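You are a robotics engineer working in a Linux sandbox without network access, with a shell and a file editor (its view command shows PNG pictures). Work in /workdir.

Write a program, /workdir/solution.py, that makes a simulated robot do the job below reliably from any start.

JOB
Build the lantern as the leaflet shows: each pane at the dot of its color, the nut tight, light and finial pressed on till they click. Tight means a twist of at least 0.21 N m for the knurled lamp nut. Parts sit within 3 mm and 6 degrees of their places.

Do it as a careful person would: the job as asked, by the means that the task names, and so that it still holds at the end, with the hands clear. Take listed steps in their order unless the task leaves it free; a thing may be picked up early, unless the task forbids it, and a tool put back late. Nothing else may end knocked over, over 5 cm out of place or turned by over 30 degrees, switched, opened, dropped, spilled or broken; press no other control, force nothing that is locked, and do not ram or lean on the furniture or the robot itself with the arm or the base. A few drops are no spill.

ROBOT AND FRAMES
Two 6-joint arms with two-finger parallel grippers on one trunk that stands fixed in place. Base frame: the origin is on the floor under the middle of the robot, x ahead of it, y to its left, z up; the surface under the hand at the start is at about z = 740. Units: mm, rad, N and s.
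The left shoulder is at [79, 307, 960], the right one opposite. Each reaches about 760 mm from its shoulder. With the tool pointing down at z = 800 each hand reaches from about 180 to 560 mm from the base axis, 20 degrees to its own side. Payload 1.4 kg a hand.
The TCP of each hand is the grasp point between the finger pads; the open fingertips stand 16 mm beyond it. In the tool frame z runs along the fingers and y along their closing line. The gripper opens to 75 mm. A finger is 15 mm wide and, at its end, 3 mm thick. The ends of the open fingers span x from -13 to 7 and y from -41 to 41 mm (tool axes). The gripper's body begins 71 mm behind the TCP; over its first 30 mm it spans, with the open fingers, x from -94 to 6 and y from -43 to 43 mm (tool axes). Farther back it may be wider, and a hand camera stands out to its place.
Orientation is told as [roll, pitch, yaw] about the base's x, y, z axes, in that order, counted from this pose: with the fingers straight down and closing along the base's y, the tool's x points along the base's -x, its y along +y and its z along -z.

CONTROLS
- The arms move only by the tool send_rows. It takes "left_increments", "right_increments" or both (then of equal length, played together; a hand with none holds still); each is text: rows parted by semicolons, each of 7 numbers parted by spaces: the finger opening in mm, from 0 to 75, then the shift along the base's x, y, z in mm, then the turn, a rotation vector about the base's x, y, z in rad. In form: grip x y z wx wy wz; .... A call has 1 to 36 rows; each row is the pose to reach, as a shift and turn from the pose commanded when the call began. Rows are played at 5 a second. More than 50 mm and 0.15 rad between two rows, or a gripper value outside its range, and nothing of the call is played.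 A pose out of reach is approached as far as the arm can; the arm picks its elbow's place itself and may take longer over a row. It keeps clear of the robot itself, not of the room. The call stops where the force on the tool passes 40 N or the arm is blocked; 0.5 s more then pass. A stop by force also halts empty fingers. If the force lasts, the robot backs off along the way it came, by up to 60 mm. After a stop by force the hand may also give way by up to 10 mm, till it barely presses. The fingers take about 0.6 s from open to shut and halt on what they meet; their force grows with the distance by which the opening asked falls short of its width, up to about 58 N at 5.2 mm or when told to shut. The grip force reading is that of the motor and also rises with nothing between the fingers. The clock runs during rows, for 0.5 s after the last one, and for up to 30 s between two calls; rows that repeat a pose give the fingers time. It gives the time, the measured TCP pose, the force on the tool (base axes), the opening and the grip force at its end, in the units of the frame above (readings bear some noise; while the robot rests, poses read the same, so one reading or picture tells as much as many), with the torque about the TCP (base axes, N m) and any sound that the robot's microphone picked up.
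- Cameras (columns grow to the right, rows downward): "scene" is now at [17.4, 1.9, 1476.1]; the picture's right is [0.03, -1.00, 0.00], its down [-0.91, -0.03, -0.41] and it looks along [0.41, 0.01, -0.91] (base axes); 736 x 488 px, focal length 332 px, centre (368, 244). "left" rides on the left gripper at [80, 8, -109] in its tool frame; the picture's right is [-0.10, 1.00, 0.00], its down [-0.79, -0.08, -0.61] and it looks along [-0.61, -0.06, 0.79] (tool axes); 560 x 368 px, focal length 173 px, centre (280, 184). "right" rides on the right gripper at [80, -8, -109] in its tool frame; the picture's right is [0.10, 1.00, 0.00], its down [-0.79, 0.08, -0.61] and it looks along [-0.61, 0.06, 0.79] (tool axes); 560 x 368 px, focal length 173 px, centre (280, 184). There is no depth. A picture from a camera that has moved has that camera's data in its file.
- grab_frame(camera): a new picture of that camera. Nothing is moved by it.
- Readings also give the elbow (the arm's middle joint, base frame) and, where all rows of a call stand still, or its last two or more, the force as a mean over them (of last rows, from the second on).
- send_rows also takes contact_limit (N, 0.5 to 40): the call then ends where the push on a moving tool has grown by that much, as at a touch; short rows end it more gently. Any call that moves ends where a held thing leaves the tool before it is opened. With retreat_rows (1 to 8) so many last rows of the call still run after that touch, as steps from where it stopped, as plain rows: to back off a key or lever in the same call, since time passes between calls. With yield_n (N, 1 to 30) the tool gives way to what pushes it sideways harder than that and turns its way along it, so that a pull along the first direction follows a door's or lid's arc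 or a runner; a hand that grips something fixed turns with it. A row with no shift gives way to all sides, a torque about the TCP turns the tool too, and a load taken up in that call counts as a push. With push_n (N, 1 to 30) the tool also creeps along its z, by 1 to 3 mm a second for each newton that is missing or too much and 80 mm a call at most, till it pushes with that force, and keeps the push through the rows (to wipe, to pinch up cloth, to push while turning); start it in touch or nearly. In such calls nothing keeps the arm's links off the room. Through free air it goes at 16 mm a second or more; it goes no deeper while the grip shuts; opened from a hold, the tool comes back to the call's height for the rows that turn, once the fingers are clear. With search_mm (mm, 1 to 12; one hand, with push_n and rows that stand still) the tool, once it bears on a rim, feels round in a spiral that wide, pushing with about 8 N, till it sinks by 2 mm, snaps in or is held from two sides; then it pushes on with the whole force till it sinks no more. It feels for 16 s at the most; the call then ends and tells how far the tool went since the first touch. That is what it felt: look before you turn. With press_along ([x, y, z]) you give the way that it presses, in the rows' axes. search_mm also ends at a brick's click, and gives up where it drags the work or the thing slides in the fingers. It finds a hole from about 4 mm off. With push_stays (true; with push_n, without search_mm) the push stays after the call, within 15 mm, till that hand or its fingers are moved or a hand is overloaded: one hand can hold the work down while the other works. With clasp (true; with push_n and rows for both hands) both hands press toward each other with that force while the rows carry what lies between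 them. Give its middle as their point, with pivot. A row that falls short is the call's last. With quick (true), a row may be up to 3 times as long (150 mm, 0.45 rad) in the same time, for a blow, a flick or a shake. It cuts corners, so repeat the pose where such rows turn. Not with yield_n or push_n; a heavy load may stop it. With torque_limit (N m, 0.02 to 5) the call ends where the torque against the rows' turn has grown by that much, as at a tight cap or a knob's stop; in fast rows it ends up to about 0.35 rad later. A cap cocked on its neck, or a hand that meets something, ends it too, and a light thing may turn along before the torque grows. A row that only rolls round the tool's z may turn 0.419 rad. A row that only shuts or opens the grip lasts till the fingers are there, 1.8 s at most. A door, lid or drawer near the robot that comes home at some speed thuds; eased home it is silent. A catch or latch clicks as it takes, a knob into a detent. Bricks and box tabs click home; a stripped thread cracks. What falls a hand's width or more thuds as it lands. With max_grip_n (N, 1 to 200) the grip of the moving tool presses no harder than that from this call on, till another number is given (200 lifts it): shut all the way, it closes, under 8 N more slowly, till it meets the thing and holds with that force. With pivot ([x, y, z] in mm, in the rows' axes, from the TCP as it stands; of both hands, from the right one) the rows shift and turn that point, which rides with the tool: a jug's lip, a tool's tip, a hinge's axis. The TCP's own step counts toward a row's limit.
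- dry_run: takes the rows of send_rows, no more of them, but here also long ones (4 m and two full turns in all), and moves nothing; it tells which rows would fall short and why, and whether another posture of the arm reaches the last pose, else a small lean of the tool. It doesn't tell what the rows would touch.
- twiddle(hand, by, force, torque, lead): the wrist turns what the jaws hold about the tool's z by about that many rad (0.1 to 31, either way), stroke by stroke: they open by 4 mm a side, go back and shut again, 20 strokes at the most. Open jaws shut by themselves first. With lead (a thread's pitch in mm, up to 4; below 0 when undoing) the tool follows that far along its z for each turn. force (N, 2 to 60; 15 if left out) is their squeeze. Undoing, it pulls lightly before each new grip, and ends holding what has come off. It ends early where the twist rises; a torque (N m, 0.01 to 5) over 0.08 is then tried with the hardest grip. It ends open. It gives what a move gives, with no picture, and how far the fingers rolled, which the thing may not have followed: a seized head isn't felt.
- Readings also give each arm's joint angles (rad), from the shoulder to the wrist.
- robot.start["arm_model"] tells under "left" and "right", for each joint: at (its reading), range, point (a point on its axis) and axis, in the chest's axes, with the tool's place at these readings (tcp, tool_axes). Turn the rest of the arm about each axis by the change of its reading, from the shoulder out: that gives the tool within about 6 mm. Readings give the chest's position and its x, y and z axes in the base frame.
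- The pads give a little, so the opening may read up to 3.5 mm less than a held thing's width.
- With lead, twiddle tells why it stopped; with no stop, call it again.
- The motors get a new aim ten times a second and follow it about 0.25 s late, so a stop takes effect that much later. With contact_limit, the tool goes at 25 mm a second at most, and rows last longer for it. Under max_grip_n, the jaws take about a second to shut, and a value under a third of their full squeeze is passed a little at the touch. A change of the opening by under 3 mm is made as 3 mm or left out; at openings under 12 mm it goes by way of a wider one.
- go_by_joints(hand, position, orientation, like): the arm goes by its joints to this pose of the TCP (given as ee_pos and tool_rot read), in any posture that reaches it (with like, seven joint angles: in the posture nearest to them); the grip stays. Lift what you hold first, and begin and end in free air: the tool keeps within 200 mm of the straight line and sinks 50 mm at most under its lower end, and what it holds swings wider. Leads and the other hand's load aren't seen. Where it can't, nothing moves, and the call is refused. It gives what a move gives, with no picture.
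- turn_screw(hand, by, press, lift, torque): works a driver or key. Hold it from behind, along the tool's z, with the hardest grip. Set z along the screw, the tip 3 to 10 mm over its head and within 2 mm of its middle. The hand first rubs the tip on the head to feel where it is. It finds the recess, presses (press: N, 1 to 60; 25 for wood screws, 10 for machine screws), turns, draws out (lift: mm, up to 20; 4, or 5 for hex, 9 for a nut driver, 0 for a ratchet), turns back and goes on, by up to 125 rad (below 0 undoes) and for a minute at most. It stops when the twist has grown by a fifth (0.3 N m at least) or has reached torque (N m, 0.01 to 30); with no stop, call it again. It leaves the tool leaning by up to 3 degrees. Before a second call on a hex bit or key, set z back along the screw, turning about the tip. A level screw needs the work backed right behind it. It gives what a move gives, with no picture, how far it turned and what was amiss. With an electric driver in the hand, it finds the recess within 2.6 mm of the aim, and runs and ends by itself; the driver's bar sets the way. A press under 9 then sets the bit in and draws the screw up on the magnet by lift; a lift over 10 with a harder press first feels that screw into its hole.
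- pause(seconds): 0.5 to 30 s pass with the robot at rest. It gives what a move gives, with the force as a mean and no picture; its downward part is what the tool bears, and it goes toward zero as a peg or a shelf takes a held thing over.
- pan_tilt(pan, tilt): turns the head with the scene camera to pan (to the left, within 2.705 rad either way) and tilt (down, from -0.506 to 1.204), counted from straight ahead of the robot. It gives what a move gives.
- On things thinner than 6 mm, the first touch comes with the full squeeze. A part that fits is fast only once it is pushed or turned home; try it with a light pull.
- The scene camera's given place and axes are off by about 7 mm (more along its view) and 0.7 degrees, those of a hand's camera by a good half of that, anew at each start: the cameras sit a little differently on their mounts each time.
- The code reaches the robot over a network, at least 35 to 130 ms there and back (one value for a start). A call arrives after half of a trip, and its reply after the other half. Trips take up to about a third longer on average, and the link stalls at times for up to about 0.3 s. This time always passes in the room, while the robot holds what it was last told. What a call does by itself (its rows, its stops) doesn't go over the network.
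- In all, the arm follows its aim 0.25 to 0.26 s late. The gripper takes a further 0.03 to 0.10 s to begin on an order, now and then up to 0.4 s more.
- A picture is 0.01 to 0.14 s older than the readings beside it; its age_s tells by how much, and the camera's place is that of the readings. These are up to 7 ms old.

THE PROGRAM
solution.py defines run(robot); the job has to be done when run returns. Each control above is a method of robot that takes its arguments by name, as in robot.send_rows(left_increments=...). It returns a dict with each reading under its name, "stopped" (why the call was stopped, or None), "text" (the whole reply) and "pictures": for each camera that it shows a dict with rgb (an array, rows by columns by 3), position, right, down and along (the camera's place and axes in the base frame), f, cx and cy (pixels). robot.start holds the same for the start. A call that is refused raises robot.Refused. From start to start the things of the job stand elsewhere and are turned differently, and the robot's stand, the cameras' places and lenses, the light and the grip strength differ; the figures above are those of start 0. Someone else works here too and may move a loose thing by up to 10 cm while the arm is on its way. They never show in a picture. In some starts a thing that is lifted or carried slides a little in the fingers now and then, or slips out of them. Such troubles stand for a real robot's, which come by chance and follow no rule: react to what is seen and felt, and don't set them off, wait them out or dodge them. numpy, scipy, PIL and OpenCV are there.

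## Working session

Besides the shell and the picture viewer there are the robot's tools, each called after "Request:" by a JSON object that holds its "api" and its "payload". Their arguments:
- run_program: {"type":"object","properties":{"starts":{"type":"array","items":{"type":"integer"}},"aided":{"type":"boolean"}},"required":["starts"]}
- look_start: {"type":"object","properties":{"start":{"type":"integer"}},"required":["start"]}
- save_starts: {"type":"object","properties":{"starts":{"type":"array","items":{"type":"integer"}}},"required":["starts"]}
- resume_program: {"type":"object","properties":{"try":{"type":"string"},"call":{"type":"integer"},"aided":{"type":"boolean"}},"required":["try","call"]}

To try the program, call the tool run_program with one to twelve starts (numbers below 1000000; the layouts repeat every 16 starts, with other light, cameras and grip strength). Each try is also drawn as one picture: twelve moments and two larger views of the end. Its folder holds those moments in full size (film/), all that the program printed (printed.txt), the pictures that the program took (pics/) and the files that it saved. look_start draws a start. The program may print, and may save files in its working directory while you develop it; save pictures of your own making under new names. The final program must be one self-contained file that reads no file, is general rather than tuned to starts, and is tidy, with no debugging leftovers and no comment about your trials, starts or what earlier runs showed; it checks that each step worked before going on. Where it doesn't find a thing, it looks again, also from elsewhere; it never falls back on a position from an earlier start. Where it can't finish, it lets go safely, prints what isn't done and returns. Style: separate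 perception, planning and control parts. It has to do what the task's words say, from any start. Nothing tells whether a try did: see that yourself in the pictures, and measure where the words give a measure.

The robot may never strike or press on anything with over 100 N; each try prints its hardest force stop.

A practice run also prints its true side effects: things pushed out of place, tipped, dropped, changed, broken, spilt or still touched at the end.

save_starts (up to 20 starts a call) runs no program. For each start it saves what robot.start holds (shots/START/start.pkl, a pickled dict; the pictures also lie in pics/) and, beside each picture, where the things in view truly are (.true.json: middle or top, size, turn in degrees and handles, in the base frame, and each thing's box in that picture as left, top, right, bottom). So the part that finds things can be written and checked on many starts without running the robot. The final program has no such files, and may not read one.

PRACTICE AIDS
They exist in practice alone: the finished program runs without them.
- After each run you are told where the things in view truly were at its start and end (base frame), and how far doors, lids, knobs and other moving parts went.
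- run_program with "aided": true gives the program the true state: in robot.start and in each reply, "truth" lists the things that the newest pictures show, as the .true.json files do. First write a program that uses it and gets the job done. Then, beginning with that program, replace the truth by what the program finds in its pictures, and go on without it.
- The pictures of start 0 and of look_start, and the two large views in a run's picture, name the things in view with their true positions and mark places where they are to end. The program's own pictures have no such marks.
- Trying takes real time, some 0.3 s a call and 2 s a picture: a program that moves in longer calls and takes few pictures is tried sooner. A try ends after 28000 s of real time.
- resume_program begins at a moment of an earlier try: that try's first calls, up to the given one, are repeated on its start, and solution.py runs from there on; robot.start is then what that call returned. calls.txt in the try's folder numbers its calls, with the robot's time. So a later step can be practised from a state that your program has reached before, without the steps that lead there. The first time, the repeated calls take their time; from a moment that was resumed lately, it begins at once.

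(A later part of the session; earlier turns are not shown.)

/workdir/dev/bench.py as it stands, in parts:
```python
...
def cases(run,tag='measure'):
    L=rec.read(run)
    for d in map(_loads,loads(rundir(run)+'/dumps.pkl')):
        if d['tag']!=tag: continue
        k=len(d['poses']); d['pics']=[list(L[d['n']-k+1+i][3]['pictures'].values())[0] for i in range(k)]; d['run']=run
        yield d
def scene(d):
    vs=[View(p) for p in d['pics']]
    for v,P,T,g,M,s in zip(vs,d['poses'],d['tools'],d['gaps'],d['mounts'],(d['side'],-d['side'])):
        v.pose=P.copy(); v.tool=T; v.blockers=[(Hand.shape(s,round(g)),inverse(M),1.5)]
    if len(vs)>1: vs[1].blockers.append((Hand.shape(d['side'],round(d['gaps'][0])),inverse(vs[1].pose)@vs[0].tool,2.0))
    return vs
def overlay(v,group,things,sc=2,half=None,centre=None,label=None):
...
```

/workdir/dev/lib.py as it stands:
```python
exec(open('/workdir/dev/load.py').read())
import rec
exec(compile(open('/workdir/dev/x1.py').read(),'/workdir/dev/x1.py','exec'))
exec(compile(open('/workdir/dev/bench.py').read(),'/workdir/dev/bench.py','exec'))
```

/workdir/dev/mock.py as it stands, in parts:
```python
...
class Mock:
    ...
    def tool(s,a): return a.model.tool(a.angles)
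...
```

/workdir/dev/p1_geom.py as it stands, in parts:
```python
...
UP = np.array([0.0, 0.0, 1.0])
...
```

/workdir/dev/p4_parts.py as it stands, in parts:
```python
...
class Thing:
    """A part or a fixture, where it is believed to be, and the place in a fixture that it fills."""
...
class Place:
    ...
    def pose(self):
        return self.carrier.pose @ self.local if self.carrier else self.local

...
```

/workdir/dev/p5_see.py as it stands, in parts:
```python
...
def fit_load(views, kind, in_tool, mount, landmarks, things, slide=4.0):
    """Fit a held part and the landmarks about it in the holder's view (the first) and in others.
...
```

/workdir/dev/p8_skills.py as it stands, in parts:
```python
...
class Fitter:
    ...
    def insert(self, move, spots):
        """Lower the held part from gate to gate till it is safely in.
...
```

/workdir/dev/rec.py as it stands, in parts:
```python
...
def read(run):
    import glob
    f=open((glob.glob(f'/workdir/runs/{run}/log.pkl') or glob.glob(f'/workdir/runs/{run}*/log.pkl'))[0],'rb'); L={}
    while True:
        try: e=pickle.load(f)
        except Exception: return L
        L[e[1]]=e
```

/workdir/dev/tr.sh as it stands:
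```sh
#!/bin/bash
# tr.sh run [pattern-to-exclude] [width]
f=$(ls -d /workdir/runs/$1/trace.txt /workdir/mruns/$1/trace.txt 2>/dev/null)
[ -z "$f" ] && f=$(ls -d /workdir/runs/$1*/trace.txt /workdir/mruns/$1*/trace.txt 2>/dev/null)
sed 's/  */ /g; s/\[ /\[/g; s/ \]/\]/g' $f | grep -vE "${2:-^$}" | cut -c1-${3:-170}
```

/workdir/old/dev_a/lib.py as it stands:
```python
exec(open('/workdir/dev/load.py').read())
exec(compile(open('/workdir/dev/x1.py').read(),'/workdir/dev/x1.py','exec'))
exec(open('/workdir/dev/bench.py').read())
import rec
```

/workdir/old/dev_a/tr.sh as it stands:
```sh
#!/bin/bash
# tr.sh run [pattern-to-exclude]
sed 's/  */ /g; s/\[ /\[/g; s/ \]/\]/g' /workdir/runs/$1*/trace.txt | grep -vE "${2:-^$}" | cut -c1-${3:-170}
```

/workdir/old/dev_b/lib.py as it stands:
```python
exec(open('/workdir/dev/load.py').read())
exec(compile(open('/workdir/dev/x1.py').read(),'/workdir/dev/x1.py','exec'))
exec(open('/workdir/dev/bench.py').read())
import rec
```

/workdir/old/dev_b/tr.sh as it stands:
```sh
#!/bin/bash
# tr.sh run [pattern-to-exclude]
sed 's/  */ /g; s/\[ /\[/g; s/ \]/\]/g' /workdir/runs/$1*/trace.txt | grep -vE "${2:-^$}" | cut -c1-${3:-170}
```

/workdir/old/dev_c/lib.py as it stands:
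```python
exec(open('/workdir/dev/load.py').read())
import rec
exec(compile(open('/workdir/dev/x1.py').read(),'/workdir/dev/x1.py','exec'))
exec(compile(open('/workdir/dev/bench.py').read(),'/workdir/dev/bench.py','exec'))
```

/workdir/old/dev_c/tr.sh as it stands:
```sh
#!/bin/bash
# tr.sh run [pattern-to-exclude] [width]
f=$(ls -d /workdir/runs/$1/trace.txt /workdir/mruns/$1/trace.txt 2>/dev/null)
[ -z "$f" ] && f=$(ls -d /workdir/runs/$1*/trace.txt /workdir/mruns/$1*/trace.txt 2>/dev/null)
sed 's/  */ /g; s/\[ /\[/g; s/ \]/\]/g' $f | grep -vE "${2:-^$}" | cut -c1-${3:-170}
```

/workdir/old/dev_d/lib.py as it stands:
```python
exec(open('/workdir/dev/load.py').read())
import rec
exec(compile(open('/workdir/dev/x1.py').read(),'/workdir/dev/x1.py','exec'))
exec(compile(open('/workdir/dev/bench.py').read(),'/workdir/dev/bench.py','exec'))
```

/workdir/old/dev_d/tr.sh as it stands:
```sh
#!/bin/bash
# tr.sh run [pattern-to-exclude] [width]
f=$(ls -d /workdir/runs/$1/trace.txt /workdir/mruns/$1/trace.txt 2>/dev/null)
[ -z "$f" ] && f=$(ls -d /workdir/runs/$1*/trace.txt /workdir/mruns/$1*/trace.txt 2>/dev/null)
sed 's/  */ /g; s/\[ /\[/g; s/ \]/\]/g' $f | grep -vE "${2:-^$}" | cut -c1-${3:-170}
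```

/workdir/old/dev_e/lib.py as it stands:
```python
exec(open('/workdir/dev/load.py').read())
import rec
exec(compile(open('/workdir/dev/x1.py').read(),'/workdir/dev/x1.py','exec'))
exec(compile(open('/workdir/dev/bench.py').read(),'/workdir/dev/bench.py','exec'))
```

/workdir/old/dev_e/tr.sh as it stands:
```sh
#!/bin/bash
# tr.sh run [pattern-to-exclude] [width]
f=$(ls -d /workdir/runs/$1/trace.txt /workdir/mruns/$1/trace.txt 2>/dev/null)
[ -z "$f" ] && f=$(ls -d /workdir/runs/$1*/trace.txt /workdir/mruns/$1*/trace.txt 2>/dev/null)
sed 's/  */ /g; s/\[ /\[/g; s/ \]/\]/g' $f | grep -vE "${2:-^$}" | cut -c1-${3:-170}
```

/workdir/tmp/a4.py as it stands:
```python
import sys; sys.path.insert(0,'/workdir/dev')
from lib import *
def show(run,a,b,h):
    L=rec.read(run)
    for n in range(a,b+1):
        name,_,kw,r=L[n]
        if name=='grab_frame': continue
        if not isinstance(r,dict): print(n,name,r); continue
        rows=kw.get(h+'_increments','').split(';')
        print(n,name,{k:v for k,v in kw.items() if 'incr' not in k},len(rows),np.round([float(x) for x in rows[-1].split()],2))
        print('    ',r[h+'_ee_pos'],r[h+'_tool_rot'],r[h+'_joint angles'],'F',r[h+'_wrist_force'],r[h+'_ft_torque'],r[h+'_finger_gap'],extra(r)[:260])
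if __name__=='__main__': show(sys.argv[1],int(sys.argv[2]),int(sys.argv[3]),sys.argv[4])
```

```bash
cd /workdir; python tmp/a4.py 031_start23 498 517 right | cut -c1-230; python tmp/a4.py 031_start24 704 708 right | cut -c1-230
```

```text
498 send_rows {} 9 [ 49.5    3.72   3.69 -42.    -0.    -0.01   0.  ]
     [247.2, -103.9, 760.0] [0.03, -0.391, 1.291] [0.75, 0.286, 0.0, 2.527, 0.003, 1.347, -0.511] F [-0.4, 0.7, 0.1] [0.01, 0.14, -0.05] 49.6 
500 send_rows {} 8 [49.5   1.25  0.89 -8.26  0.   -0.01  0.  ]
     [248.8, -102.9, 753.0] [0.021, -0.403, 1.297] [0.747, 0.314, 0.0, 2.541, -0.052, 1.346, -0.515] F [-1.9, -1.1, 16.1] [-0.04, -0.06, 0.06] 49.4 
501 send_rows {'max_grip_n': 58} 2 [ 0. -0.  0. -0. -0.  0. -0.]
     [249.3, -102.2, 753.5] [0.017, -0.414, 1.298] [0.747, 0.311, 0.0, 2.546, -0.065, 1.344, -0.515] F [1.8, 1.8, 0.7] [-0.01, 0.03, 0.0] 34.4 stops so far: 1, the hardest at 40 N | stopped in row 1 (right hand): the force on the 
502 send_rows {} 2 [50.4  0.   0.   0.   0.  -0.  -0. ]
     [250.9, -102.5, 753.6] [0.014, -0.408, 1.299] [0.747, 0.314, 0.0, 2.539, -0.058, 1.349, -0.517] F [-0.3, 1.3, 4.2] [-0.04, 0.04, -0.04] 50.4 stops so far: 1, the hardest at 40 N
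503 send_rows {} 6 [50.4   0.51  0.11 45.65  0.   -0.    0.  ]
     [250.0, -103.1, 797.9] [0.014, -0.407, 1.3] [0.747, 0.134, 0.0, 2.494, 0.168, 1.349, -0.518] F [-0.7, 0.8, -4.9] [0.03, -0.07, 0.0] 50.4 stops so far: 1, the hardest at 40 N
504 send_rows {} 8 [49.5  -0.98  0.26  0.81 -0.01  0.01 -0.  ]
     [246.9, -102.3, 800.3] [0.045, -0.394, 1.285] [0.745, 0.138, 0.0, 2.471, 0.211, 1.333, -0.51] F [-1.0, 0.4, 3.3] [-0.05, 0.09, -0.04] 50.4 stops so far: 1, the hardest at 40 N
506 send_rows {} 9 [ 49.5    2.08  -1.38 -40.02  -0.    -0.02   0.  ]
     [247.9, -103.4, 760.5] [0.03, -0.398, 1.293] [0.747, 0.284, 0.0, 2.529, -0.002, 1.342, -0.513] F [-1.1, 1.3, 4.0] [-0.02, 0.13, -0.05] 50.4 stops so far: 1, the hardest at 40 N
508 send_rows {} 8 [49.5   1.23  0.64 -8.86 -0.   -0.    0.  ]
     [248.4, -102.2, 752.9] [0.03, -0.4, 1.292] [0.749, 0.318, 0.0, 2.532, -0.04, 1.342, -0.51] F [-5.4, 0.2, 18.6] [-0.18, -0.57, -0.1] 50.0 stops so far: 1, the hardest at 40 N
509 send_rows {'max_grip_n': 58} 2 [ 0. -0. -0.  0. -0.  0.  0.]
     [251.2, -101.6, 753.7] [0.017, -0.405, 1.298] [0.747, 0.318, 0.0, 2.532, -0.051, 1.347, -0.515] F [0.4, 2.6, 1.8] [-0.05, 0.04, -0.02] 31.3 stops so far: 2, the hardest at 40 N | stopped in row 1 (right hand): the force on th
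510 send_rows {} 2 [47.3  0.   0.  -0.   0.  -0.   0. ]
     [253.3, -102.1, 753.8] [0.008, -0.407, 1.298] [0.744, 0.318, 0.0, 2.532, -0.054, 1.353, -0.518] F [-2.4, -1.6, 3.4] [-0.03, -0.05, 0.0] 47.2 stops so far: 2, the hardest at 40 N
511 send_rows {} 6 [47.3   0.5   0.1  45.65  0.   -0.    0.  ]
     [252.5, -101.8, 797.6] [0.016, -0.402, 1.3] [0.745, 0.147, 0.0, 2.478, 0.176, 1.351, -0.518] F [-0.3, -1.0, -4.8] [-0.01, -0.07, 0.07] 47.2 stops so far: 2, the hardest at 40 N
512 send_rows {} 8 [49.5  -2.8  -0.8   1.1  -0.    0.01 -0.  ]
     [246.7, -103.2, 800.6] [0.037, -0.393, 1.289] [0.749, 0.133, 0.0, 2.477, 0.209, 1.342, -0.508] F [-0.5, -0.4, 2.9] [-0.06, 0.1, -0.02] 50.4 stops so far: 2, the hardest at 40 N
514 send_rows {} 9 [ 49.5    2.98  -0.35 -40.5   -0.    -0.01   0.  ]
     [248.7, -103.2, 760.0] [0.029, -0.398, 1.291] [0.745, 0.288, 0.0, 2.527, -0.003, 1.342, -0.515] F [0.3, 0.9, 1.9] [0.0, 0.13, -0.05] 50.4 stops so far: 2, the hardest at 40 N
516 send_rows {} 8 [49.5   1.83  0.42 -8.52 -0.   -0.    0.  ]
     [249.5, -102.7, 753.4] [0.035, -0.392, 1.288] [0.744, 0.323, 0.0, 2.52, -0.024, 1.34, -0.513] F [-6.0, -2.0, 19.7] [-0.15, -0.51, -0.1] 49.8 stops so far: 2, the hardest at 40 N
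517 send_rows {'max_grip_n': 58} 2 [ 0.  0. -0. -0. -0.  0. -0.]
     [252.3, -102.1, 753.0] [0.021, -0.396, 1.297] [0.744, 0.325, 0.0, 2.52, -0.035, 1.347, -0.52] F [-1.0, -2.0, 14.2] [0.04, 0.08, -0.01] 24.8 stops so far: 2, the hardest at 40 N
704 send_rows {} 9 [ 40.     2.63  -0.94 -36.6   -0.01  -0.01   0.03]
     [330.4, -297.7, 767.5] [0.07, -0.577, -0.298] [0.031, 0.176, 0.0, 2.758, -0.363, 1.681, 0.278] F [-0.6, 1.2, 3.5] [0.05, 0.11, -0.06] 38.6 
706 send_rows {} 8 [40.    2.84  1.9  -9.37  0.    0.    0.  ]
     [332.4, -295.3, 758.2] [0.07, -0.571, -0.292] [0.04, 0.236, 0.0, 2.749, -0.408, 1.681, 0.279] F [-11.9, 3.3, 25.3] [-0.53, 0.26, -0.21] 38.4 
707 send_rows {'max_grip_n': 58} 2 [ 0. -0. -0.  0. -0.  0.  0.]
     [332.0, -299.1, 758.9] [0.035, -0.576, -0.27] [0.044, 0.23, 0.0, 2.749, -0.4, 1.705, 0.264] F [-2.1, -0.1, 10.2] [0.05, 0.17, 0.1] 31.7 stops so far: 1, the hardest at 40 N | stopped in row 1 (right hand): the force on the to
708 send_rows {} 2 [47.7  0.   0.  -0.   0.  -0.   0. ]
     [329.9, -305.0, 759.5] [0.004, -0.578, -0.264] [0.038, 0.227, 0.0, 2.749, -0.391, 1.731, 0.257] F [-5.7, -2.2, 18.6] [0.33, 0.17, 0.14] 47.2 stops so far: 1, the hardest at 40 N
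```

```bash
cd /workdir; for s in 16 17 18 19 21 22 23 24 25 26 27; do echo "$s: $(dev/tr.sh 031_start$s | grep -E 'press [0-9]+|MOVE.*(light|finial).*(764|921)|MOVE press' | sed -E 's/.*MOVE (\w+) (\w+) (\w+) \S+ tilt (\S+).*/| \1 \2 \4:/; s/.*press ([0-9]+) (\S+) F \[\S+ \S+ (\S+)\].*(snap).*/\1!(\3)/; s/.*press ([0-9]+) (\S+) F.*/\1/' | tr '\n' ' ')"; done; dev/tr.sh 031_start27 '^\[[0-9]+\] (checkpoint|fit|cal|settle|stopped|go|own|aim|look|swung)' 130 | grep -E "MOVE|blocked|TROUBLE|search" | sed -n '11,200p' | cut -c1-130
```

```text
16: | carry light 55.0: 6 6!(7.8) | carry finial 55.0: 6 10 14 18!(16.) 
17: | carry light 55.0: 6 6 10 14!(16.) | carry finial 55.0: 6 10 14 18 | press_home finial 25.0: 10 15!(15.4) 
18: 6 6 6 6 10 14!(15.1) 8 8 8 8 8 | carry finial 55.0: 6 10 14 18 | press_home finial 20.0: 10 15!(14.6) 
19: | carry light 55.0: 6 10!(11.6) 8 8 8 8 8 8 | carry finial 55.0: 6 10 14 18 | press_home finial 20.0: 10 15!(15.6) 
21: | carry light 55.0: 6 6 10!(12.8) 8 8 8 8 8 8 | carry finial 55.0: 6 10 14 18 | press_home finial 25.0: 10 15!(15.2) 
22: | carry light 55.0: 6 6!(9.) 8 8 | carry finial 80.0: 6 10 14 18 | press_home finial 20.0: 10 15 20!(19.9) 
23: | carry light 55.0: 6 6 10!(11.5) 8 8 8 8 8 8 | carry finial 55.0: 6 10 14 18 | press_home finial 20.0: 10 15 20!(19.7) 
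24: | carry light 55.0: 6 6 6!(8.9) 8 8 8 8 | carry finial 55.0: | carry finial 55.0: | carry finial 55.0: 6 10 14 18 | press_home finial 15.0: 10 15!(15.2) 
25: | carry light 55.0: 6 6 10!(13.) 8 8 8 8 | carry finial 65.0: 6 10 14 18 | press_home finial 25.0: 10 15!(15.9) 
26: | carry light 55.0: 6 6 10 14!(15.7) | carry finial 55.0: 6 10 14 18 | press_home finial 15.0: 10!(10.1) 
27: | carry light 55.0: 6 6 10 14!(13.2) 8 8 8 8 8 8 8 8 8 8 8 8 | carry finial 45.0: | carry finial 65.0: 6 10 14 18 | press_home finial 25.0: 10 10!(11.8) 
[43] MOVE carry light right 1.59 tilt 55.0 from [329.66 -52.5 740.] to [469.95 105.18 764.] clock 72.6
[77] MOVE carry tube left 0.79 tilt 60.0 from [299.03 36.98 740.] to [470.03 106.24 780.] clock 128.5
[105] MOVE carry post left 1.91 tilt 20.0 from [498.63 354.48 763.3] to [528.36 69.99 764.] clock 173.5
[127] MOVE carry post left 0.82 tilt 35.0 from [547.34 364.5 763.3] to [530.12 138.61 764.] clock 208.8
[146] MOVE carry post left 0.77 tilt 35.0 from [510.91 306.82 763.3] to [472.73 172.95 764.] clock 239.5
[169] MOVE carry post left 0.35 tilt 35.0 from [520.04 260.51 763.3] to [469.61 37.35 764.] clock 273.8
[189] MOVE carry post left 0.65 tilt 35.0 from [557.66 317.05 763.3] to [412.42 140.19 764.] clock 308.8
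[212] MOVE carry post left 0.39 tilt 35.0 from [568.76 268.15 763.3] to [410.86 72.18 764.] clock 361.3
[234] MOVE carry pane right 4.31 tilt 40.0 from [539.6 -256.47 746.] to [412.1 106. 764.] stage clock 401.0
[267] MOVE carry pane left 1.26 tilt 25.0 from [411.55 106.65 764.] to [500.53 156.51 764.] clock 458.7
[290] MOVE carry pane right 4.3 tilt 40.0 from [518.35 -123.15 746.] to [411.58 106.25 764.] stage clock 500.0
[317] blocked 1 Gate(height=96.0, tolerance=0.7)
[338] blocked 2 Gate(height=96.0, tolerance=0.7)
[358] blocked 3 Gate(height=96.0, tolerance=0.7)
[391] MOVE carry pane left 1.26 tilt 25.0 from [411.75 107.44 764.] to [440.41 56. 764.] clock 713.4
[413] MOVE carry pane left 3.54 tilt 55.0 from [514.2 -88.77 746.] to [529.06 105.02 764.] clock 754.9
[435] blocked 1 Gate(height=96.0, tolerance=0.7)
[454] MOVE carry pane right 1.87 tilt 50.0 from [521.48 -155.31 746.] to [443.36 155.57 764.] clock 842.0
[476] blocked 1 Gate(height=96.0, tolerance=0.7)
[503] blocked 2 Gate(height=96.0, tolerance=0.7)
[528] MOVE carry pane right 1.53 tilt 40.0 from [532.25 -223.53 746.] to [412.84 107.45 764.] clock 993.2
[562] blocked 1 Gate(height=96.0, tolerance=0.7)
[580] blocked 2 Gate(height=96.0, tolerance=0.7)
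[601] blocked 3 Gate(height=96.0, tolerance=0.7)
[629] MOVE carry pane right 1.47 tilt 40.0 from [530.56 -188.25 746.] to [499.77 54.88 764.] clock 1201.8
[660] blocked 1 Gate(height=96.0, tolerance=0.7)
[677] blocked 2 Gate(height=96.0, tolerance=0.7)
[708] blocked 3 Gate(height=96.0, tolerance=0.7)
[730] MOVE carry roof left 0.18 tilt 30.0 from [338.27 351.1 740.] to [472.43 107. 860.] clock 1387.7
[759] MOVE carry cap right 1.97 tilt 45.0 from [647.2 -129.21 740.] to [472.02 106.21 882.] clock 1449.0
[776] blocked 1 Gate(height=49.5, tolerance=1.5)
[814] MOVE carry nut left 1.77 tilt 30.0 from [388.2 -153.38 740.] to [472.16 106.36 897.5] clock 1529.2
[831] blocked 1 Gate(height=34.0, tolerance=1.5)
[840] blocked 2 Gate(height=34.0, tolerance=1.5)
[893] TROUBLE the nut is not where it was
[897] search nut [] 
[899] search nut [] 
[961] MOVE carry bead left 1.17 tilt 25.0 from [307.56 178.58 740.] to [470.78 107.16 903.] clock 1831.6
[992] search finial [0.62, 0.31, 0.27, 0.18] [426.96 -266. 748.]
[992] MOVE carry finial right 4.92 tilt 45.0 from [426.96 -266. 748.] to [471.08 106.69 921.] clock 1884.2
[994] TROUBLE the finial is not where it was
[997] search finial [0.4, 0.22, 0.12, 0.11] [422.7 -369.76 748.]
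[997] MOVE carry finial right 1.35 tilt 65.0 from [422.7 -369.76 748.] to [471.08 106.69 921.] clock 1894.1
[1019] MOVE press_home finial left 2.88 tilt 25.0 from [472.47 107.01 923.11] to [472.35 107.13 921.] clock 1929.1
```

```bash
cd /workdir; dev/tr.sh 031_start27 '^\[[0-9]+\] (checkpoint|fit|cal|stopped|own)' 150 | sed -n '/^\[528\] MOVE/,/^\[629\] MOVE/p' | cut -c1-140
```

```text
[528] MOVE carry pane right 1.53 tilt 40.0 from [532.25 -223.53 746.] to [412.84 107.45 764.] clock 993.2
[528] go [('right', 2, 23)]
[530] aim pane 0.43 [318] [2.63 0.93 0.52 0. 0. 0.02]
[532] aim pane 0.46 [366] [0.46 0.67 -0.74 -0. -0. 0.]
[534] shut [0.19 -0.64 -1.11] F [-0.5 0.4 3.3] T [0.06 0.18 -0.15] gap 3.0/58 
[535] go [('left', 1, 9), ('right', 3, 23)]
[538] measure 0.66 0.66 slid [-0.92 -0.17 0.] dG [2.23 -0.67 -2.36 0. 0.01 -0.01] drift [-0.79 0.05 -0.56]
[538] align 96 [-2.27 -6.24 12.58] [-0.83 0.31 0.73]
[539] settle [-1.26 0.62 -1.6]
[540] settle [-0.54 -0.66 -1.09]
[541] settle [-0.75 0.6 -0.98]
[542] settle [-0.75 0.16 -0.4]
[544] measure 0.61 0.65 slid [0.1 0.08 0.] dG [-0.3 -0.07 0.13 -0. -0.01 -0.] drift [-1.11 0.03 -0.77]
[544] align 96 [-1.05 0.46 -0.51] [0.24 0.07 0.04]
[545] settle [0.03 -0.69 -0.07]
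[546] settle [-0.32 1.01 0.91]
[547] settle [1.42 -0.34 -0.51]
[548] settle [1.2 1.23 -1.14]
[549] settle [-1. -0.45 -0.89]
[550] settle [0.76 -1.13 0.05]
[552] measure 0.66 0.64 slid [-0.12 0.7 0.] dG [-1.82 0.16 -0.42 -0. -0. 0.] drift [-0.86 -0.59 -2.17]
[552] align 96 [0.73 -1.59 0.17] [-0.01 -0.05 -0.29]
[553] settle [-0.23 -0.8 0.13]
[554] settle [-1.87 0.61 -0.25]
[555] settle [0.18 0.32 1.54]
[556] settle [1. 0.19 -0.06]
[557] settle [-0.76 -0.38 -0.33]
[559] measure 0.63 0.64 slid [-0.04 -0.4 -0.] dG [1.73 -0.15 0.44 0. 0. -0.] drift [-0.78 0.07 -1.17]
[559] align 96 [-0.27 -0.12 -0.8] [0.18 -0.22 0.11]
[560] sank [1.34 0.8 4.26] F [-0.7 0.6 3.7] T [-0.03 0.14 -0.05] gap 3.0/57 
[562] measure 0.61 0.64 slid [-0.26 0.17 0.] dG [-3.1 -0.62 2.17 0.01 -0.03 -0.] drift [-1.09 -0.13 0.78]
[562] at [2.52 4.58 6.6]
[562] blocked 1 Gate(height=96.0, tolerance=0.7)
[563] align 96 [3.16 6.53 -10.96] [2.69 -1.55 -0.01]
[564] settle [-1.63 -0.8 6.04]
[565] settle [-1.51 -1.77 -2.2]
[566] settle [0.15 1.1 -1.94]
[567] settle [-1.56 -0.81 -1.69]
[568] settle [-1.22 -1.46 -0.07]
[569] settle [0.87 -0.88 -1.1]
[571] measure 0.66 0.61 slid [0.39 -0.37 -0.] dG [3.82 0.69 -1.88 -0.01 0.02 0.01] drift [-0.76 0.25 -0.83]
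[571] align 96 [-0.48 -4.67 -3.54] [-1.82 0.97 -0.14]
[572] settle [0.75 0.19 -0.19]
[573] settle [0.16 -0.47 0.17]
[575] measure 0.63 0.66 slid [0.13 0.35 -0.] dG [-0.64 -0.05 -0.03 0. 0.01 -0.] drift [-0.8 -0.1 -0.53]
[575] align 96 [0.36 -0.41 0.89] [-0.37 -0.26 0.22]
[576] sank [3.04 7.2 96.81] F [-6.7 -6.7 -3.1] T [0.1 -0.05 -0.02] gap 3.0/57 stopped in row 6 (right hand): the force on the tool changed b
[577] felt [5.62 8.58 93.49] F [-0.4 0. 7.1] T [-0.35 0.11 0.02] gap 3.0/57 the right tool went since the first touch: [-1.8, -1.6, 0.8]
[580] measure 1.0 0.52 slid [0. 0. 0.] dG [0. 0. 0. 0. 0. 0.] drift [3.51 -0.71 0.12]
[580] at [16.24 4.02 -0.94]
[580] blocked 2 Gate(height=96.0, tolerance=0.7)
[581] go [('left', 2, 14)]
[584] measure 0.65 0.63 slid [-0.42 1.13 -0.] dG [4.6 0.03 -6.64 0. 0.09 0.] drift [1.14 -0.1 -0.73]
[584] align 96 [12.38 -4.93 -7.91] [-2.77 -4.26 0.47]
[585] settle [-5.46 -0.33 3.93]
[586] settle [-0.38 -2.41 0.4]
[587] settle [0.95 0.34 1.68]
[588] settle [-0.94 -0.64 -2.02]
[589] settle [1.2 -1.58 -0.53]
[590] settle [-0.16 -0.43 0.82]
[592] measure 0.74 0.66 slid [1.08 -0.88 -0.] dG [0.47 -0.08 -0.39 0. 0. -0.] drift [0.08 0.75 0.47]
[592] align 96 [-2.05 0.85 1.92] [0.08 -0.09 0.51]
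[593] settle [0.16 1.84 -0.87]
[594] settle [-0.14 -0.18 1.25]
[596] measure 0.71 0.67 slid [0.06 -0.37 -0.] dG [-0.13 0.05 0.09 -0. -0. -0.] drift [0.29 0.6 0.51]
[596] align 96 [0.02 0.11 1.32] [0.15 0.06 0.24]
[597] sank [7.35 15.27 95.93] F [-3.6 -4. -1.] T [0.06 0.01 0.02] gap 3.0/57 stopped in row 6 (right hand): the force on the tool changed by
[598] felt [9.12 6.74 15.89] F [-0.5 -1.9 5.1] T [0.05 -0.04 -0.01] gap 3.0/57 the right tool went since the first touch: [1.9, -7.1, -79.9]
[601] measure 1.0 0.49 slid [0. 0. 0.] dG [0. 0. 0. 0. 0. 0.] drift [4.64 -0.62 0.54]
[601] at [13.56 4.62 0.54]
[601] blocked 3 Gate(height=96.0, tolerance=0.7)
[602] align 96 [11.98 4.39 -10.71] [2.26 -2.07 -0.28]
[603] settle [-6.72 0.13 5.38]
[604] settle [-1.39 0.58 -0.87]
[605] settle [1.29 1.29 -0.53]
[606] settle [-0.08 -0.84 -1.21]
[607] settle [-0.26 -0.23 1.72]
[608] settle [-0.55 -1.75 0.09]
[610] measure 0.71 0.66 slid [-0.21 0.46 0.] dG [0.22 0.18 -0.05 -0. 0. -0.] drift [0.4 0.2 0.55]
[610] align 96 [-4.67 -1.29 0.03] [-0.46 0.67 0.62]
[611] settle [0.89 0.78 0.15]
[612] settle [0.28 0.37 -1.4]
[614] measure 0.69 0.67 slid [-0.01 -0.3 -0.] dG [0.56 -0.07 0.19 0. -0. 0.] drift [0.11 0.44 0.4]
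[614] align 96 [0.07 0.59 -2.09] [0.1 -0.08 0.22]
[615] settle [0.61 0.29 1.67]
[616] settle [-1.01 -0.17 -1.]
[617] settle [-1.65 -0.96 -2.85]
[618] settle [-0.41 -0.05 0.48]
[620] measure 0.74 0.66 slid [0.07 0.16 0.] dG [-0.37 -0.03 -0.35 0. 0. 0.] drift [0.16 0.37 0.67]
[620] align 96 [-0.41 -0.23 1.26] [-0.26 0.12 -0.11]
[621] sank [2.98 8.11 94.67] F [-3.4 -3.9 -3.] T [0.07 -0.06 0.01] gap 3.0/57 stopped in row 5 (right hand): the force on the tool changed b
[622] felt [-0.59 4.48 15.6] F [-0.5 -1. 2.7] T [-0.07 0.13 0.] gap 3.0/57 
[625] measure 1.0 0.59 slid [0. 0. 0.] dG [0. 0. 0. 0. 0. 0.] drift [1.9 -1.79 0.53]
[625] at [1.19 1.69 -0.32]
[629] seat pane 2 0.62 [0.02 -0. -0.27 -0. 0. -0.]
[629] MOVE carry pane right 1.47 tilt 40.0 from [530.56 -188.25 746.] to [499.77 54.88 764.] clock 1201.8
```

```bash
cd /workdir; cat > tmp/a5.py <<'E'
import sys; sys.path.insert(0,'/workdir/dev')
from lib import *
def sheet(run,ns,half=(95,75),sc=3):
    rows=[]
    for d in cases(run,'measure'):
        if d['n'] not in ns: continue
        vs=scene(d); mount=d['mounts'][0]
        seen=fit_load(vs,d['kind'],d['in_tool'],mount,d['landmarks'],d['things'],d['slide'])
        held=Thing(d['kind'],seen.tool@seen.in_tool)
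        print(d['n'],seen.part,seen.marks,held.pose[:3,3])
        rows.append(np.hstack([overlay(v,[held],d['things']+[held],sc,half,held.middle+UP*(15 if d['kind']=='pane' else 0),label=d['n']) for v in vs]))
    cv2.imwrite('tmp/o.png',np.vstack(rows))
if __name__=='__main__': sheet(sys.argv[1],[int(x) for x in sys.argv[2:]])
E
python tmp/a5.py 031_start27 562 580 601
```

```text
562 0.6116636276245118 0.6416153298284775 [412.869 111.006 770.84 ]
580 1.0 0.5240838301809211 [426.686 110.501 763.134]
601 1.0 0.49251684384148625 [425.015 111.129 764.169]
```

View /workdir/tmp/o.png

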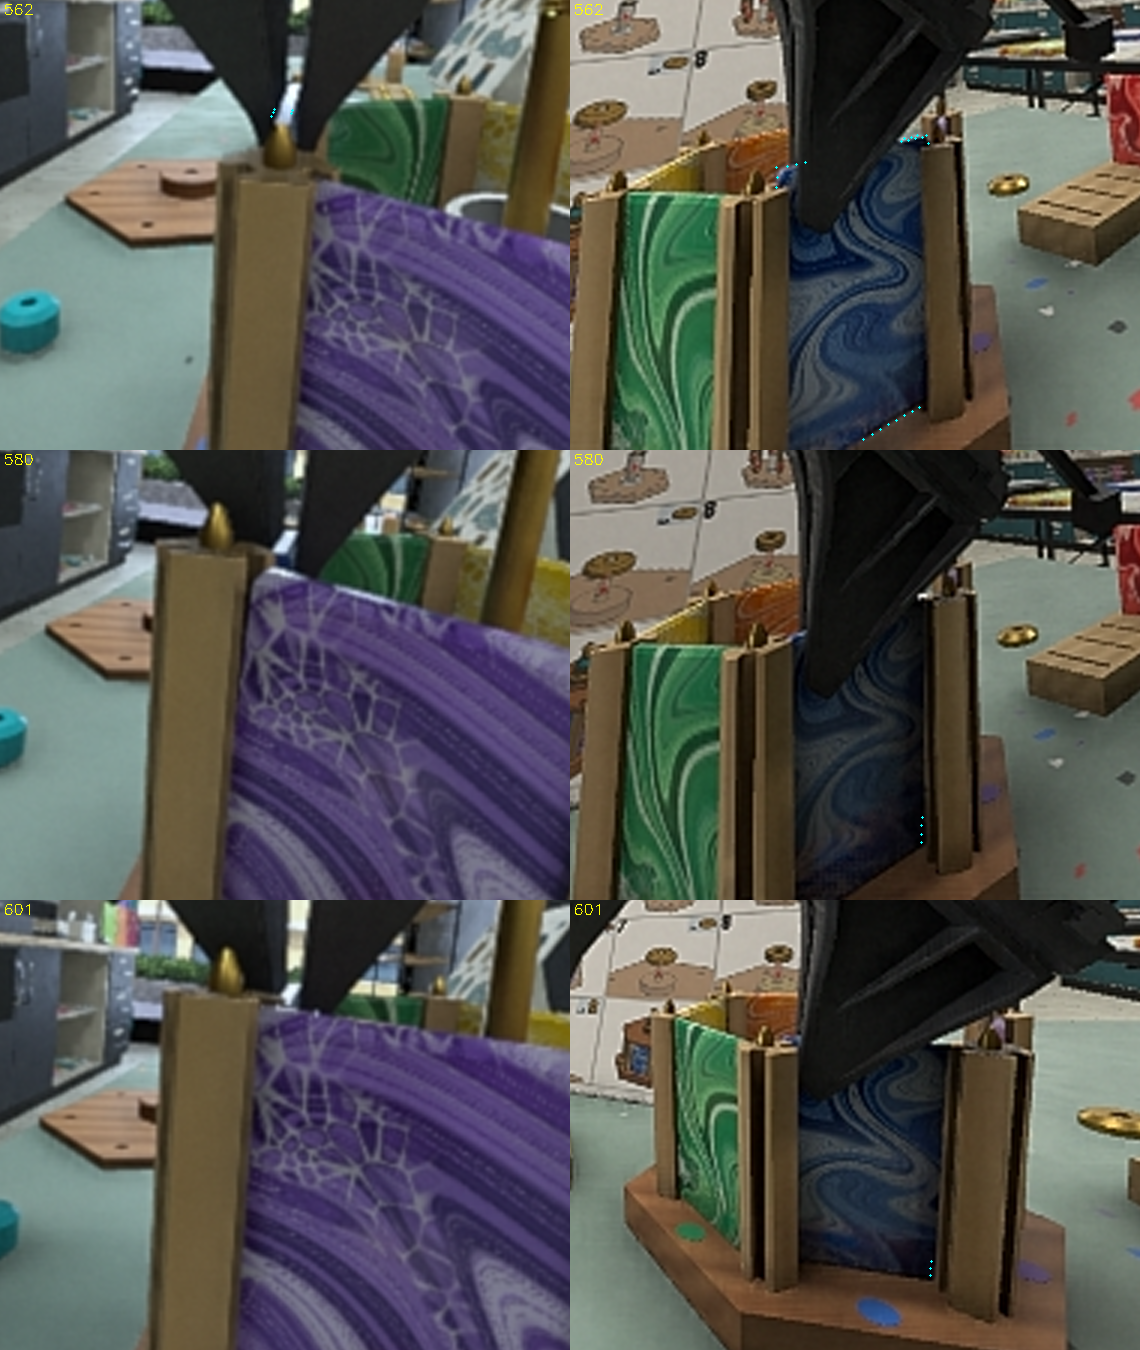

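```bash
cd /workdir; python - <<'E'
import sys; sys.path.insert(0,'/workdir/tmp')
from a5 import *
sheet('031_start26',[393,397],(140,90),2)
E
dev/tr.sh 031_start26 '^\[[0-9]+\] (checkpoint|cal|own)' 150 | sed -n '/MOVE carry roof/,/TROUBLE/p' | head -40|cut -c1-150;  dev/tr.sh 031_start27 '^\[[0-9]+\] (checkpoint|cal|own|fit)' 130 | sed -n '/strokes/,/strokes/p' | head -60 | cut -c1-130
```

```text
393 0.6700889641511525 0.5073466016756778 [367.963 -89.296 908.691]
397 0.2248880629723433 0.6380085713154561 [370.232 -88.888 859.693]
[377] MOVE carry roof left 0.63 tilt 30.0 from [304.12 265.31 740.] to [369.06 -88.99 860.] clock 649.1
[377] go [('left', 2, 26)]
[379] aim roof 0.62 [277] [2.04 -0.81 1.22 0. -0. -0.]
[381] aim roof 0.64 [256] [0.52 0.34 0.24 0. -0. 0.]
[383] shut [0.02 -0.38 0.06] F [-1.5 0.8 4.6] T [0.04 0.19 -0.04] gap 44.5/56 hardest press of base, trunk or arm so far: 45 N | stops so far: 4
[384] go [('right', 1, 7), ('left', 2, 23)]
[387] fit [0.63 0.74 0.54 0.65] [236 216 385 262] sd [0.06 0.08 0.12]
[387] measure 0.69 0.54 slid [-0.88 -0.39 0.] dG [0.85 -0.29 -0.04 0. 0.01 0.] drift [0.86 1.1 -0.92]
[387] align 72 [0.82 5.42 6.38] [1.5 0.57 -0.14]
[388] settle [0.48 1.04 0.49]
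[390] fit [0.62 0.75 0.56 0.61] [236 213 369 212] sd [0.06 0.08 0.12]
[390] measure 0.68 0.56 slid [-0.02 0.08 0.] dG [0.04 -0.03 -0.07 0. 0. -0.] drift [0.34 0.83 -0.93]
[390] align 72 [-0.09 0.75 0.51] [0.2 -0.09 -0.02]
[391] sank [-0.59 -0.57 47.83] F [2.5 -2.8 0.2] T [0.04 -0.04 -0.02] gap 44.5/56 hardest press of base, trunk or arm so far: 45 N | stops so far: 4
[393] fit [0.61 0.73 0.51 0.57] [233 187 299 94] sd [0.07 0.08 0.12]
[393] measure 0.67 0.51 slid [-0.17 -0.17 0.] dG [-0.06 0.01 0.05 -0. -0. 0.] drift [0.76 1.04 -0.07]
[393] at [-0.05 -0.32 48.7]
[393] align 43 [-0.05 -0.32 2.2] [-0.17 0.02 0.03]
[394] stopped: stopped in row 8 (left hand): the force on the tool changed by as much as was asked; the commanded pose now lies on the row's line, as 
[394] sank [-0.06 0.12 27.1] F [-1.5 2.5 -4.5] T [-0.09 -0.01 -0.02] gap 44.3/55 hardest press of base, trunk or arm so far: 45 N | stops so far: 4 | 
[395] felt [3.07 2.29 -0.32] F [-1.2 2. 6.2] T [-0.19 -0.12 -0.11] gap 44.1/54 the left tool went since the first touch: [1.2, 1.4, 0.0] | hardest pre
[397] fit [0.22 0.23 0.64 0.74] [204 130 182 53] sd [0.18 0.18 0.27]
[397] measure 0.22 0.64 slid [1.1 2.06 0.] dG [-0.01 0.12 0.55 -0.01 0. -0.01] drift [-0.51 -0.69 0.69]
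[397] fit [0.23 0.21 0.65 0.76] [214 124 181 51] sd [0.13 0.16 0.22]
[397] measure 0.23 0.65 slid [0.02 0.14 0.] dG [2.69 0.32 -2.22 0.01 0.03 -0.01] drift [-1.59 -2.83 0.68]
[397] TROUBLE the roof has shifted in the hand
[405] MOVE carry roof left 0.38 tilt 30.0 from [563.29 322.45 740.] to [367.99 -89.47 860.] clock 718.7
[405] go [('left', 1, 19)]
[407] aim roof 0.64 [278] [2.84 -1.59 2.52 0. -0. -0.01]
[409] aim roof 0.67 [264] [0.44 0.24 0.26 0. -0. 0.]
[411] shut [-0.35 -1.08 0.84] F [-3.4 0. 4.] T [0.09 0.14 0.] gap 45.0/56 hardest press of base, trunk or arm so far: 45 N | stops so far: 4
[412] go [('right', 1, 10), ('left', 2, 27)]
[415] fit [0.68 0.76 0.54 0.56] [248 222 395 272] sd [0.07 0.08 0.12]
[415] measure 0.72 0.54 slid [-0.26 0.49 0.] dG [-0.06 -0.37 -0.31 0. 0.01 0.] drift [1.06 1.27 -1.5]
[415] align 72 [2.6 2.66 10.56] [1.25 0.58 -0.09]
[416] settle [0.56 0.93 -0.51]
[418] fit [0.7 0.76 0.49 0.58] [246 218 377 200] sd [0.06 0.08 0.12]
[418] measure 0.73 0.49 slid [0.37 0.27 0.] dG [0. -0.05 -0. -0. 0. 0.] drift [0.76 1.1 -1.16]
[418] align 72 [-0.14 0.53 -0.18] [-0.13 -0. 0.03]
[419] sank [-1.07 0.8 47.21] F [7.1 -6.5 0.3] T [0.06 -0.06 -0.03] gap 45.0/56 hardest press of base, trunk or arm so far: 45 N | stops so far: 4
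[854] strokes left [-110. 60. -25.]
[854] go [('right', 1, 17), ('left', 1, 16)]
[856] look 0.61 nut 133.74 drift [-0.69 1.38 -1.07 0. 0. 0.]
[859] look 0.59 nut 133.6 drift [-1.77 0.16 -1.67 -0. -0. 0.01]
[859] swung [2.14 3.84 4.63]
[861] look 0.61 nut 133.52 drift [-2.21 -0.63 -1.21 0. 0. 0.]
[861] swung [2.16 1.3 -0.6]
[863] look 0.58 nut 133.55 drift [-2.43 -1.92 -1.22 0. -0. -0.]
[863] swung [-1.81 -0.57 0.62]
[864] stroke False False 156.82 [0.09, 0.02, 0.05] F [-7.6 1.3 5.3] T [0.03 -0.11 0.05] gap 26.3/57 
[866] look 0.6 nut 133.0 drift [-1.67 -0.11 -1.45 0. 0. 0.]
[866] swung [-1.5 -4.65 8.43]
[868] look 0.59 nut 132.94 drift [-1.65 -0.41 -0.93 0. -0. 0.]
[868] swung [0.78 -0.04 -1.23]
[869] stroke False False 156.96 [-0.03, 0.05, 0.07] F [-8.3 1.9 5.] T [0.15 -0.02 0.06] gap 24.8/49 
[871] look 0.6 nut 132.46 drift [-2.01 0.76 -2.17 0. 0. 0.]
[871] swung [0.92 1.56 1.74]
[873] look 0.59 nut 132.42 drift [-2.94 -0.01 -2.56 0. 0. 0.]
[873] swung [2.04 0.76 1.4]
[875] look 0.58 nut 132.4 drift [-2.53 -1.5 -1.36 0. 0. -0.]
[875] swung [-1.48 0.96 -2.03]
[877] look 0.6 nut 132.44 drift [-2.44 -1.77 -1.51 0. -0. 0.]
[877] swung [-1.24 0.57 1.38]
[878] stroke False False 157.3 [0.06, 0.03, 0.1] F [1.3 -1.5 12.4] T [0.08 -0.08 0.07] gap 26.6/57 
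[880] look 0.58 nut 131.97 drift [-1.53 -0.06 -1.32 0. -0. 0.]
[880] swung [-0.44 -0.76 -0.67]
[881] stroke False False 155.43 [-0.04, 0.07, 0.08] F [-7.3 1.9 5.3] T [0.07 0.15 0.04] gap 24.8/57 
[883] look 0.59 nut 131.58 drift [-1.88 0.75 -1.59 0. -0. 0.]
[883] swung [1.37 0.87 0.11]
[884] stroke False False 155.54 [-0.02, 0.05, 0.07] F [-7.4 2.4 5.4] T [0.04 -0.07 0.07] gap 26.6/57 
[886] look 0.58 nut 131.33 drift [-1.5 -2.78 0.08 0. -0.01 -0.]
[886] swung [-9.43 9.67 -8.81]
[888] look 0.62 nut 131.37 drift [0.07 -3.57 2.06 -0.01 -0.02 -0.]
[888] swung [-10.74 6.47 -8.6]
[890] look 0.57 nut 131.27 drift [1.75 -4.74 4.7 -0.01 -0.03 -0.]
[890] swung [-11.41 5.15 -8.42]
[892] look 0.59 nut 131.2 drift [3.06 -4.97 10.2 -0.02 -0.04 0.]
[892] swung [-12.21 4.29 -7.97]
[893] stopped: stopped in row 1 (left hand): the force on the tool passed its limit at 40 N (the readings are from after the stop)
[893] stroke False True 0.75 [0.18, 0.13, 0.17] F [-5.1 2.2 9.1] T [0.01 -0.06 0.] gap 18.5/0 stops so far: 1, the hardest at 40 N
[893] TROUBLE the nut is not where it was
[895] go [('left', 2, 25)]
[897] in place? 0.0 [0. 0. 0.]
[897] search nut [] 
[897] go [('left', 2, 20)]
[899] in place? 0.0 [0. 0. 0.]
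[899] search nut [] 
[899] go [('left', 1, 14)]
[902] in place? 0.48 [-0.04 -0.37 -2.52]
[902] strokes left [-110. 60. -25.]
```

View /workdir/tmp/o.png

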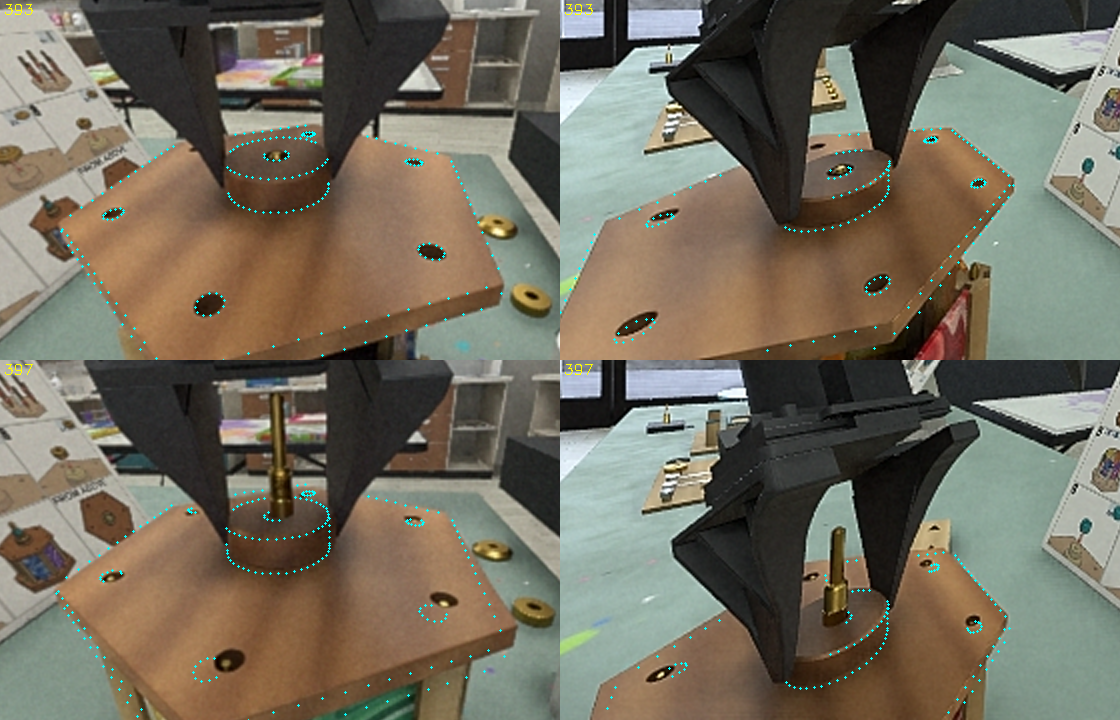

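```bash
cd /workdir; python tmp/a4.py 031_start27 881 893 left | cut -c1-250; python tmp/a4.py 031_start17 596 605 right | cut -c1-250; python - <<'E'
import sys; sys.path.insert(0,'/workdir/dev')
from lib import *
ims=[]
for run,ns in (('031_start27',(883,886,890)),('031_start17',(597,600,604))):
    L=rec.read(run); row=[]
    for n in ns:
        p=list(L[n][3]['pictures'].values())[0]['rgb']; row.append(cv2.resize(p[::-1,::-1,::-1][60:260,170:400],None,fx=2,fy=2,interpolation=cv2.INTER_CUBIC))
    ims.append(np.hstack(row))
cv2.imwrite('tmp/o.png',np.vstack(ims))
E
```

```text
881 send_rows {'max_grip_n': 58, 'push_n': 3, 'press_along': [-0.0028, -0.0051, -1.0], 'torque_limit': 0.15} 21 [ 0.    2.23  3.51 -0.32 -0.16  0.03 -2.74]
     [468.9, 118.1, 914.6] [-0.07, -0.36, -1.857] [0.377, 0.792, 0.0, 0.962, 1.426, 1.206, -1.499] F [-7.3, 1.9, 5.3] [0.07, 0.15, 0.04] 24.8 
882 send_rows {'quick': True} 15 [48.   -3.78 -6.26  7.96  0.16 -0.04  2.73]
     [464.9, 113.2, 915.2] [0.061, -0.325, 0.81] [0.463, 0.737, 0.0, 1.052, 1.314, 1.899, 1.276] F [-2.9, 1.8, -2.2] [-0.02, 0.05, 0.07] 47.7 
884 send_rows {'max_grip_n': 58, 'push_n': 3, 'press_along': [-0.0028, -0.0051, -1.0], 'torque_limit': 0.15} 21 [ 0.    4.    5.12  0.47 -0.16  0.05 -2.74]
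     [469.2, 119.4, 915.0] [-0.061, -0.346, -1.864] [0.38, 0.785, 0.0, 0.974, 1.417, 1.222, -1.501] F [-7.4, 2.4, 5.4] [0.04, -0.07, 0.07] 26.6 
885 send_rows {'quick': True} 15 [48.   -2.63 -7.67  7.53  0.14 -0.06  2.74]
     [475.0, 108.2, 921.5] [0.012, -0.353, 0.829] [0.468, 0.73, 0.0, 1.044, 1.283, 1.913, 1.285] F [6.5, -5.1, 10.3] [0.15, 0.05, 0.11] 47.7 
887 send_rows {'quick': True} 7 [48.   -9.33  9.25 -8.09  0.01  0.05  0.03]
     [474.5, 112.2, 919.6] [0.009, -0.335, 0.862] [0.456, 0.724, 0.0, 1.056, 1.281, 1.897, 1.306] F [3.7, -3.9, 19.5] [0.2, 0.11, 0.12] 47.4 
889 send_rows {'quick': True} 7 [ 48.   -10.56   6.08  -7.8    0.03   0.05  -0.  ]
     [473.3, 114.6, 916.9] [0.024, -0.346, 0.859] [0.456, 0.73, 0.0, 1.059, 1.286, 1.911, 1.307] F [5.1, -4.9, 27.3] [0.21, 0.11, 0.17] 47.4 
891 send_rows {'quick': True} 7 [ 48.   -11.18   4.84  -7.57   0.02   0.06  -0.01]
     [472.6, 115.7, 911.3] [0.042, -0.34, 0.847] [0.454, 0.742, 0.0, 1.063, 1.286, 1.909, 1.299] F [8.6, -6.5, 33.8] [0.18, 0.13, 0.17] 47.0 
893 send_rows {'max_grip_n': 58, 'push_n': 3, 'press_along': [-0.0028, -0.0051, -1.0], 'torque_limit': 0.15} 1 [ 0. -0. -0. -0. -0.  0.  0.]
     [471.8, 117.5, 919.9] [0.04, -0.354, 0.834] [0.456, 0.726, 0.0, 1.056, 1.299, 1.922, 1.286] F [-5.1, 2.2, 9.1] [0.01, -0.06, 0.0] 18.5 stops so far: 1, the hardest at 40 N | stopped in row 1 (left hand): the force on the tool passed its limit at
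596 send_rows {'quick': True} 15 [48.    4.95 -5.42  8.44  0.16  0.09  2.91]
     [421.1, -49.6, 911.1] [0.076, -0.345, 1.938] [0.567, 0.733, 0.0, 1.077, 1.339, 1.216, -1.384] F [6.0, 3.4, 0.2] [-0.05, 0.04, 0.04] 48.3 
598 send_rows {'max_grip_n': 58, 'push_n': 3, 'press_along': [0.0021, 0.0048, -1.0], 'torque_limit': 0.15} 23 [ 0.   -4.77  4.79  1.42 -0.17 -0.09 -2.91]
     [414.9, -44.1, 909.1] [-0.082, -0.333, -0.89] [0.654, 0.771, 0.0, 1.021, 1.428, 1.906, 1.573] F [-5.3, -4.4, 5.9] [0.02, 0.14, 0.04] 26.6 
599 send_rows {'quick': True} 15 [48.    4.93 -5.78 10.97  0.17  0.08  2.9 ]
     [428.5, -43.8, 919.6] [0.029, -0.375, 1.958] [0.562, 0.726, 0.0, 1.058, 1.321, 1.196, -1.396] F [5.0, 1.9, 8.0] [-0.01, 0.15, 0.07] 47.4 
601 send_rows {'quick': True} 7 [ 48.   -10.02  -4.6   -9.67  -0.04   0.02   0.03]
     [425.1, -42.6, 917.5] [0.016, -0.356, 1.99] [0.576, 0.703, 0.0, 1.103, 1.293, 1.216, -1.408] F [4.3, 1.7, 19.7] [-0.08, 0.21, 0.14] 47.4 
603 send_rows {'quick': True} 7 [48.   -8.54 -7.04 -9.75 -0.04  0.04  0.  ]
     [422.5, -44.0, 911.6] [0.019, -0.358, 1.998] [0.576, 0.698, 0.0, 1.134, 1.274, 1.215, -1.421] F [5.8, 4.2, 27.5] [-0.07, 0.21, 0.16] 47.0 
605 send_rows {'quick': True} 7 [48.   -7.19 -7.79 -8.81 -0.05  0.04 -0.01]
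     [424.8, -39.1, 918.6] [0.003, -0.354, 2.117] [0.585, 0.724, 0.0, 1.061, 1.346, 1.216, -1.531] F [-3.5, -1.9, 12.1] [-0.13, 0.07, -0.05] 47.4 stops so far: 1, the hardest at 43 N | stopped in row 6 (right hand): the force on the tool passed its l
```

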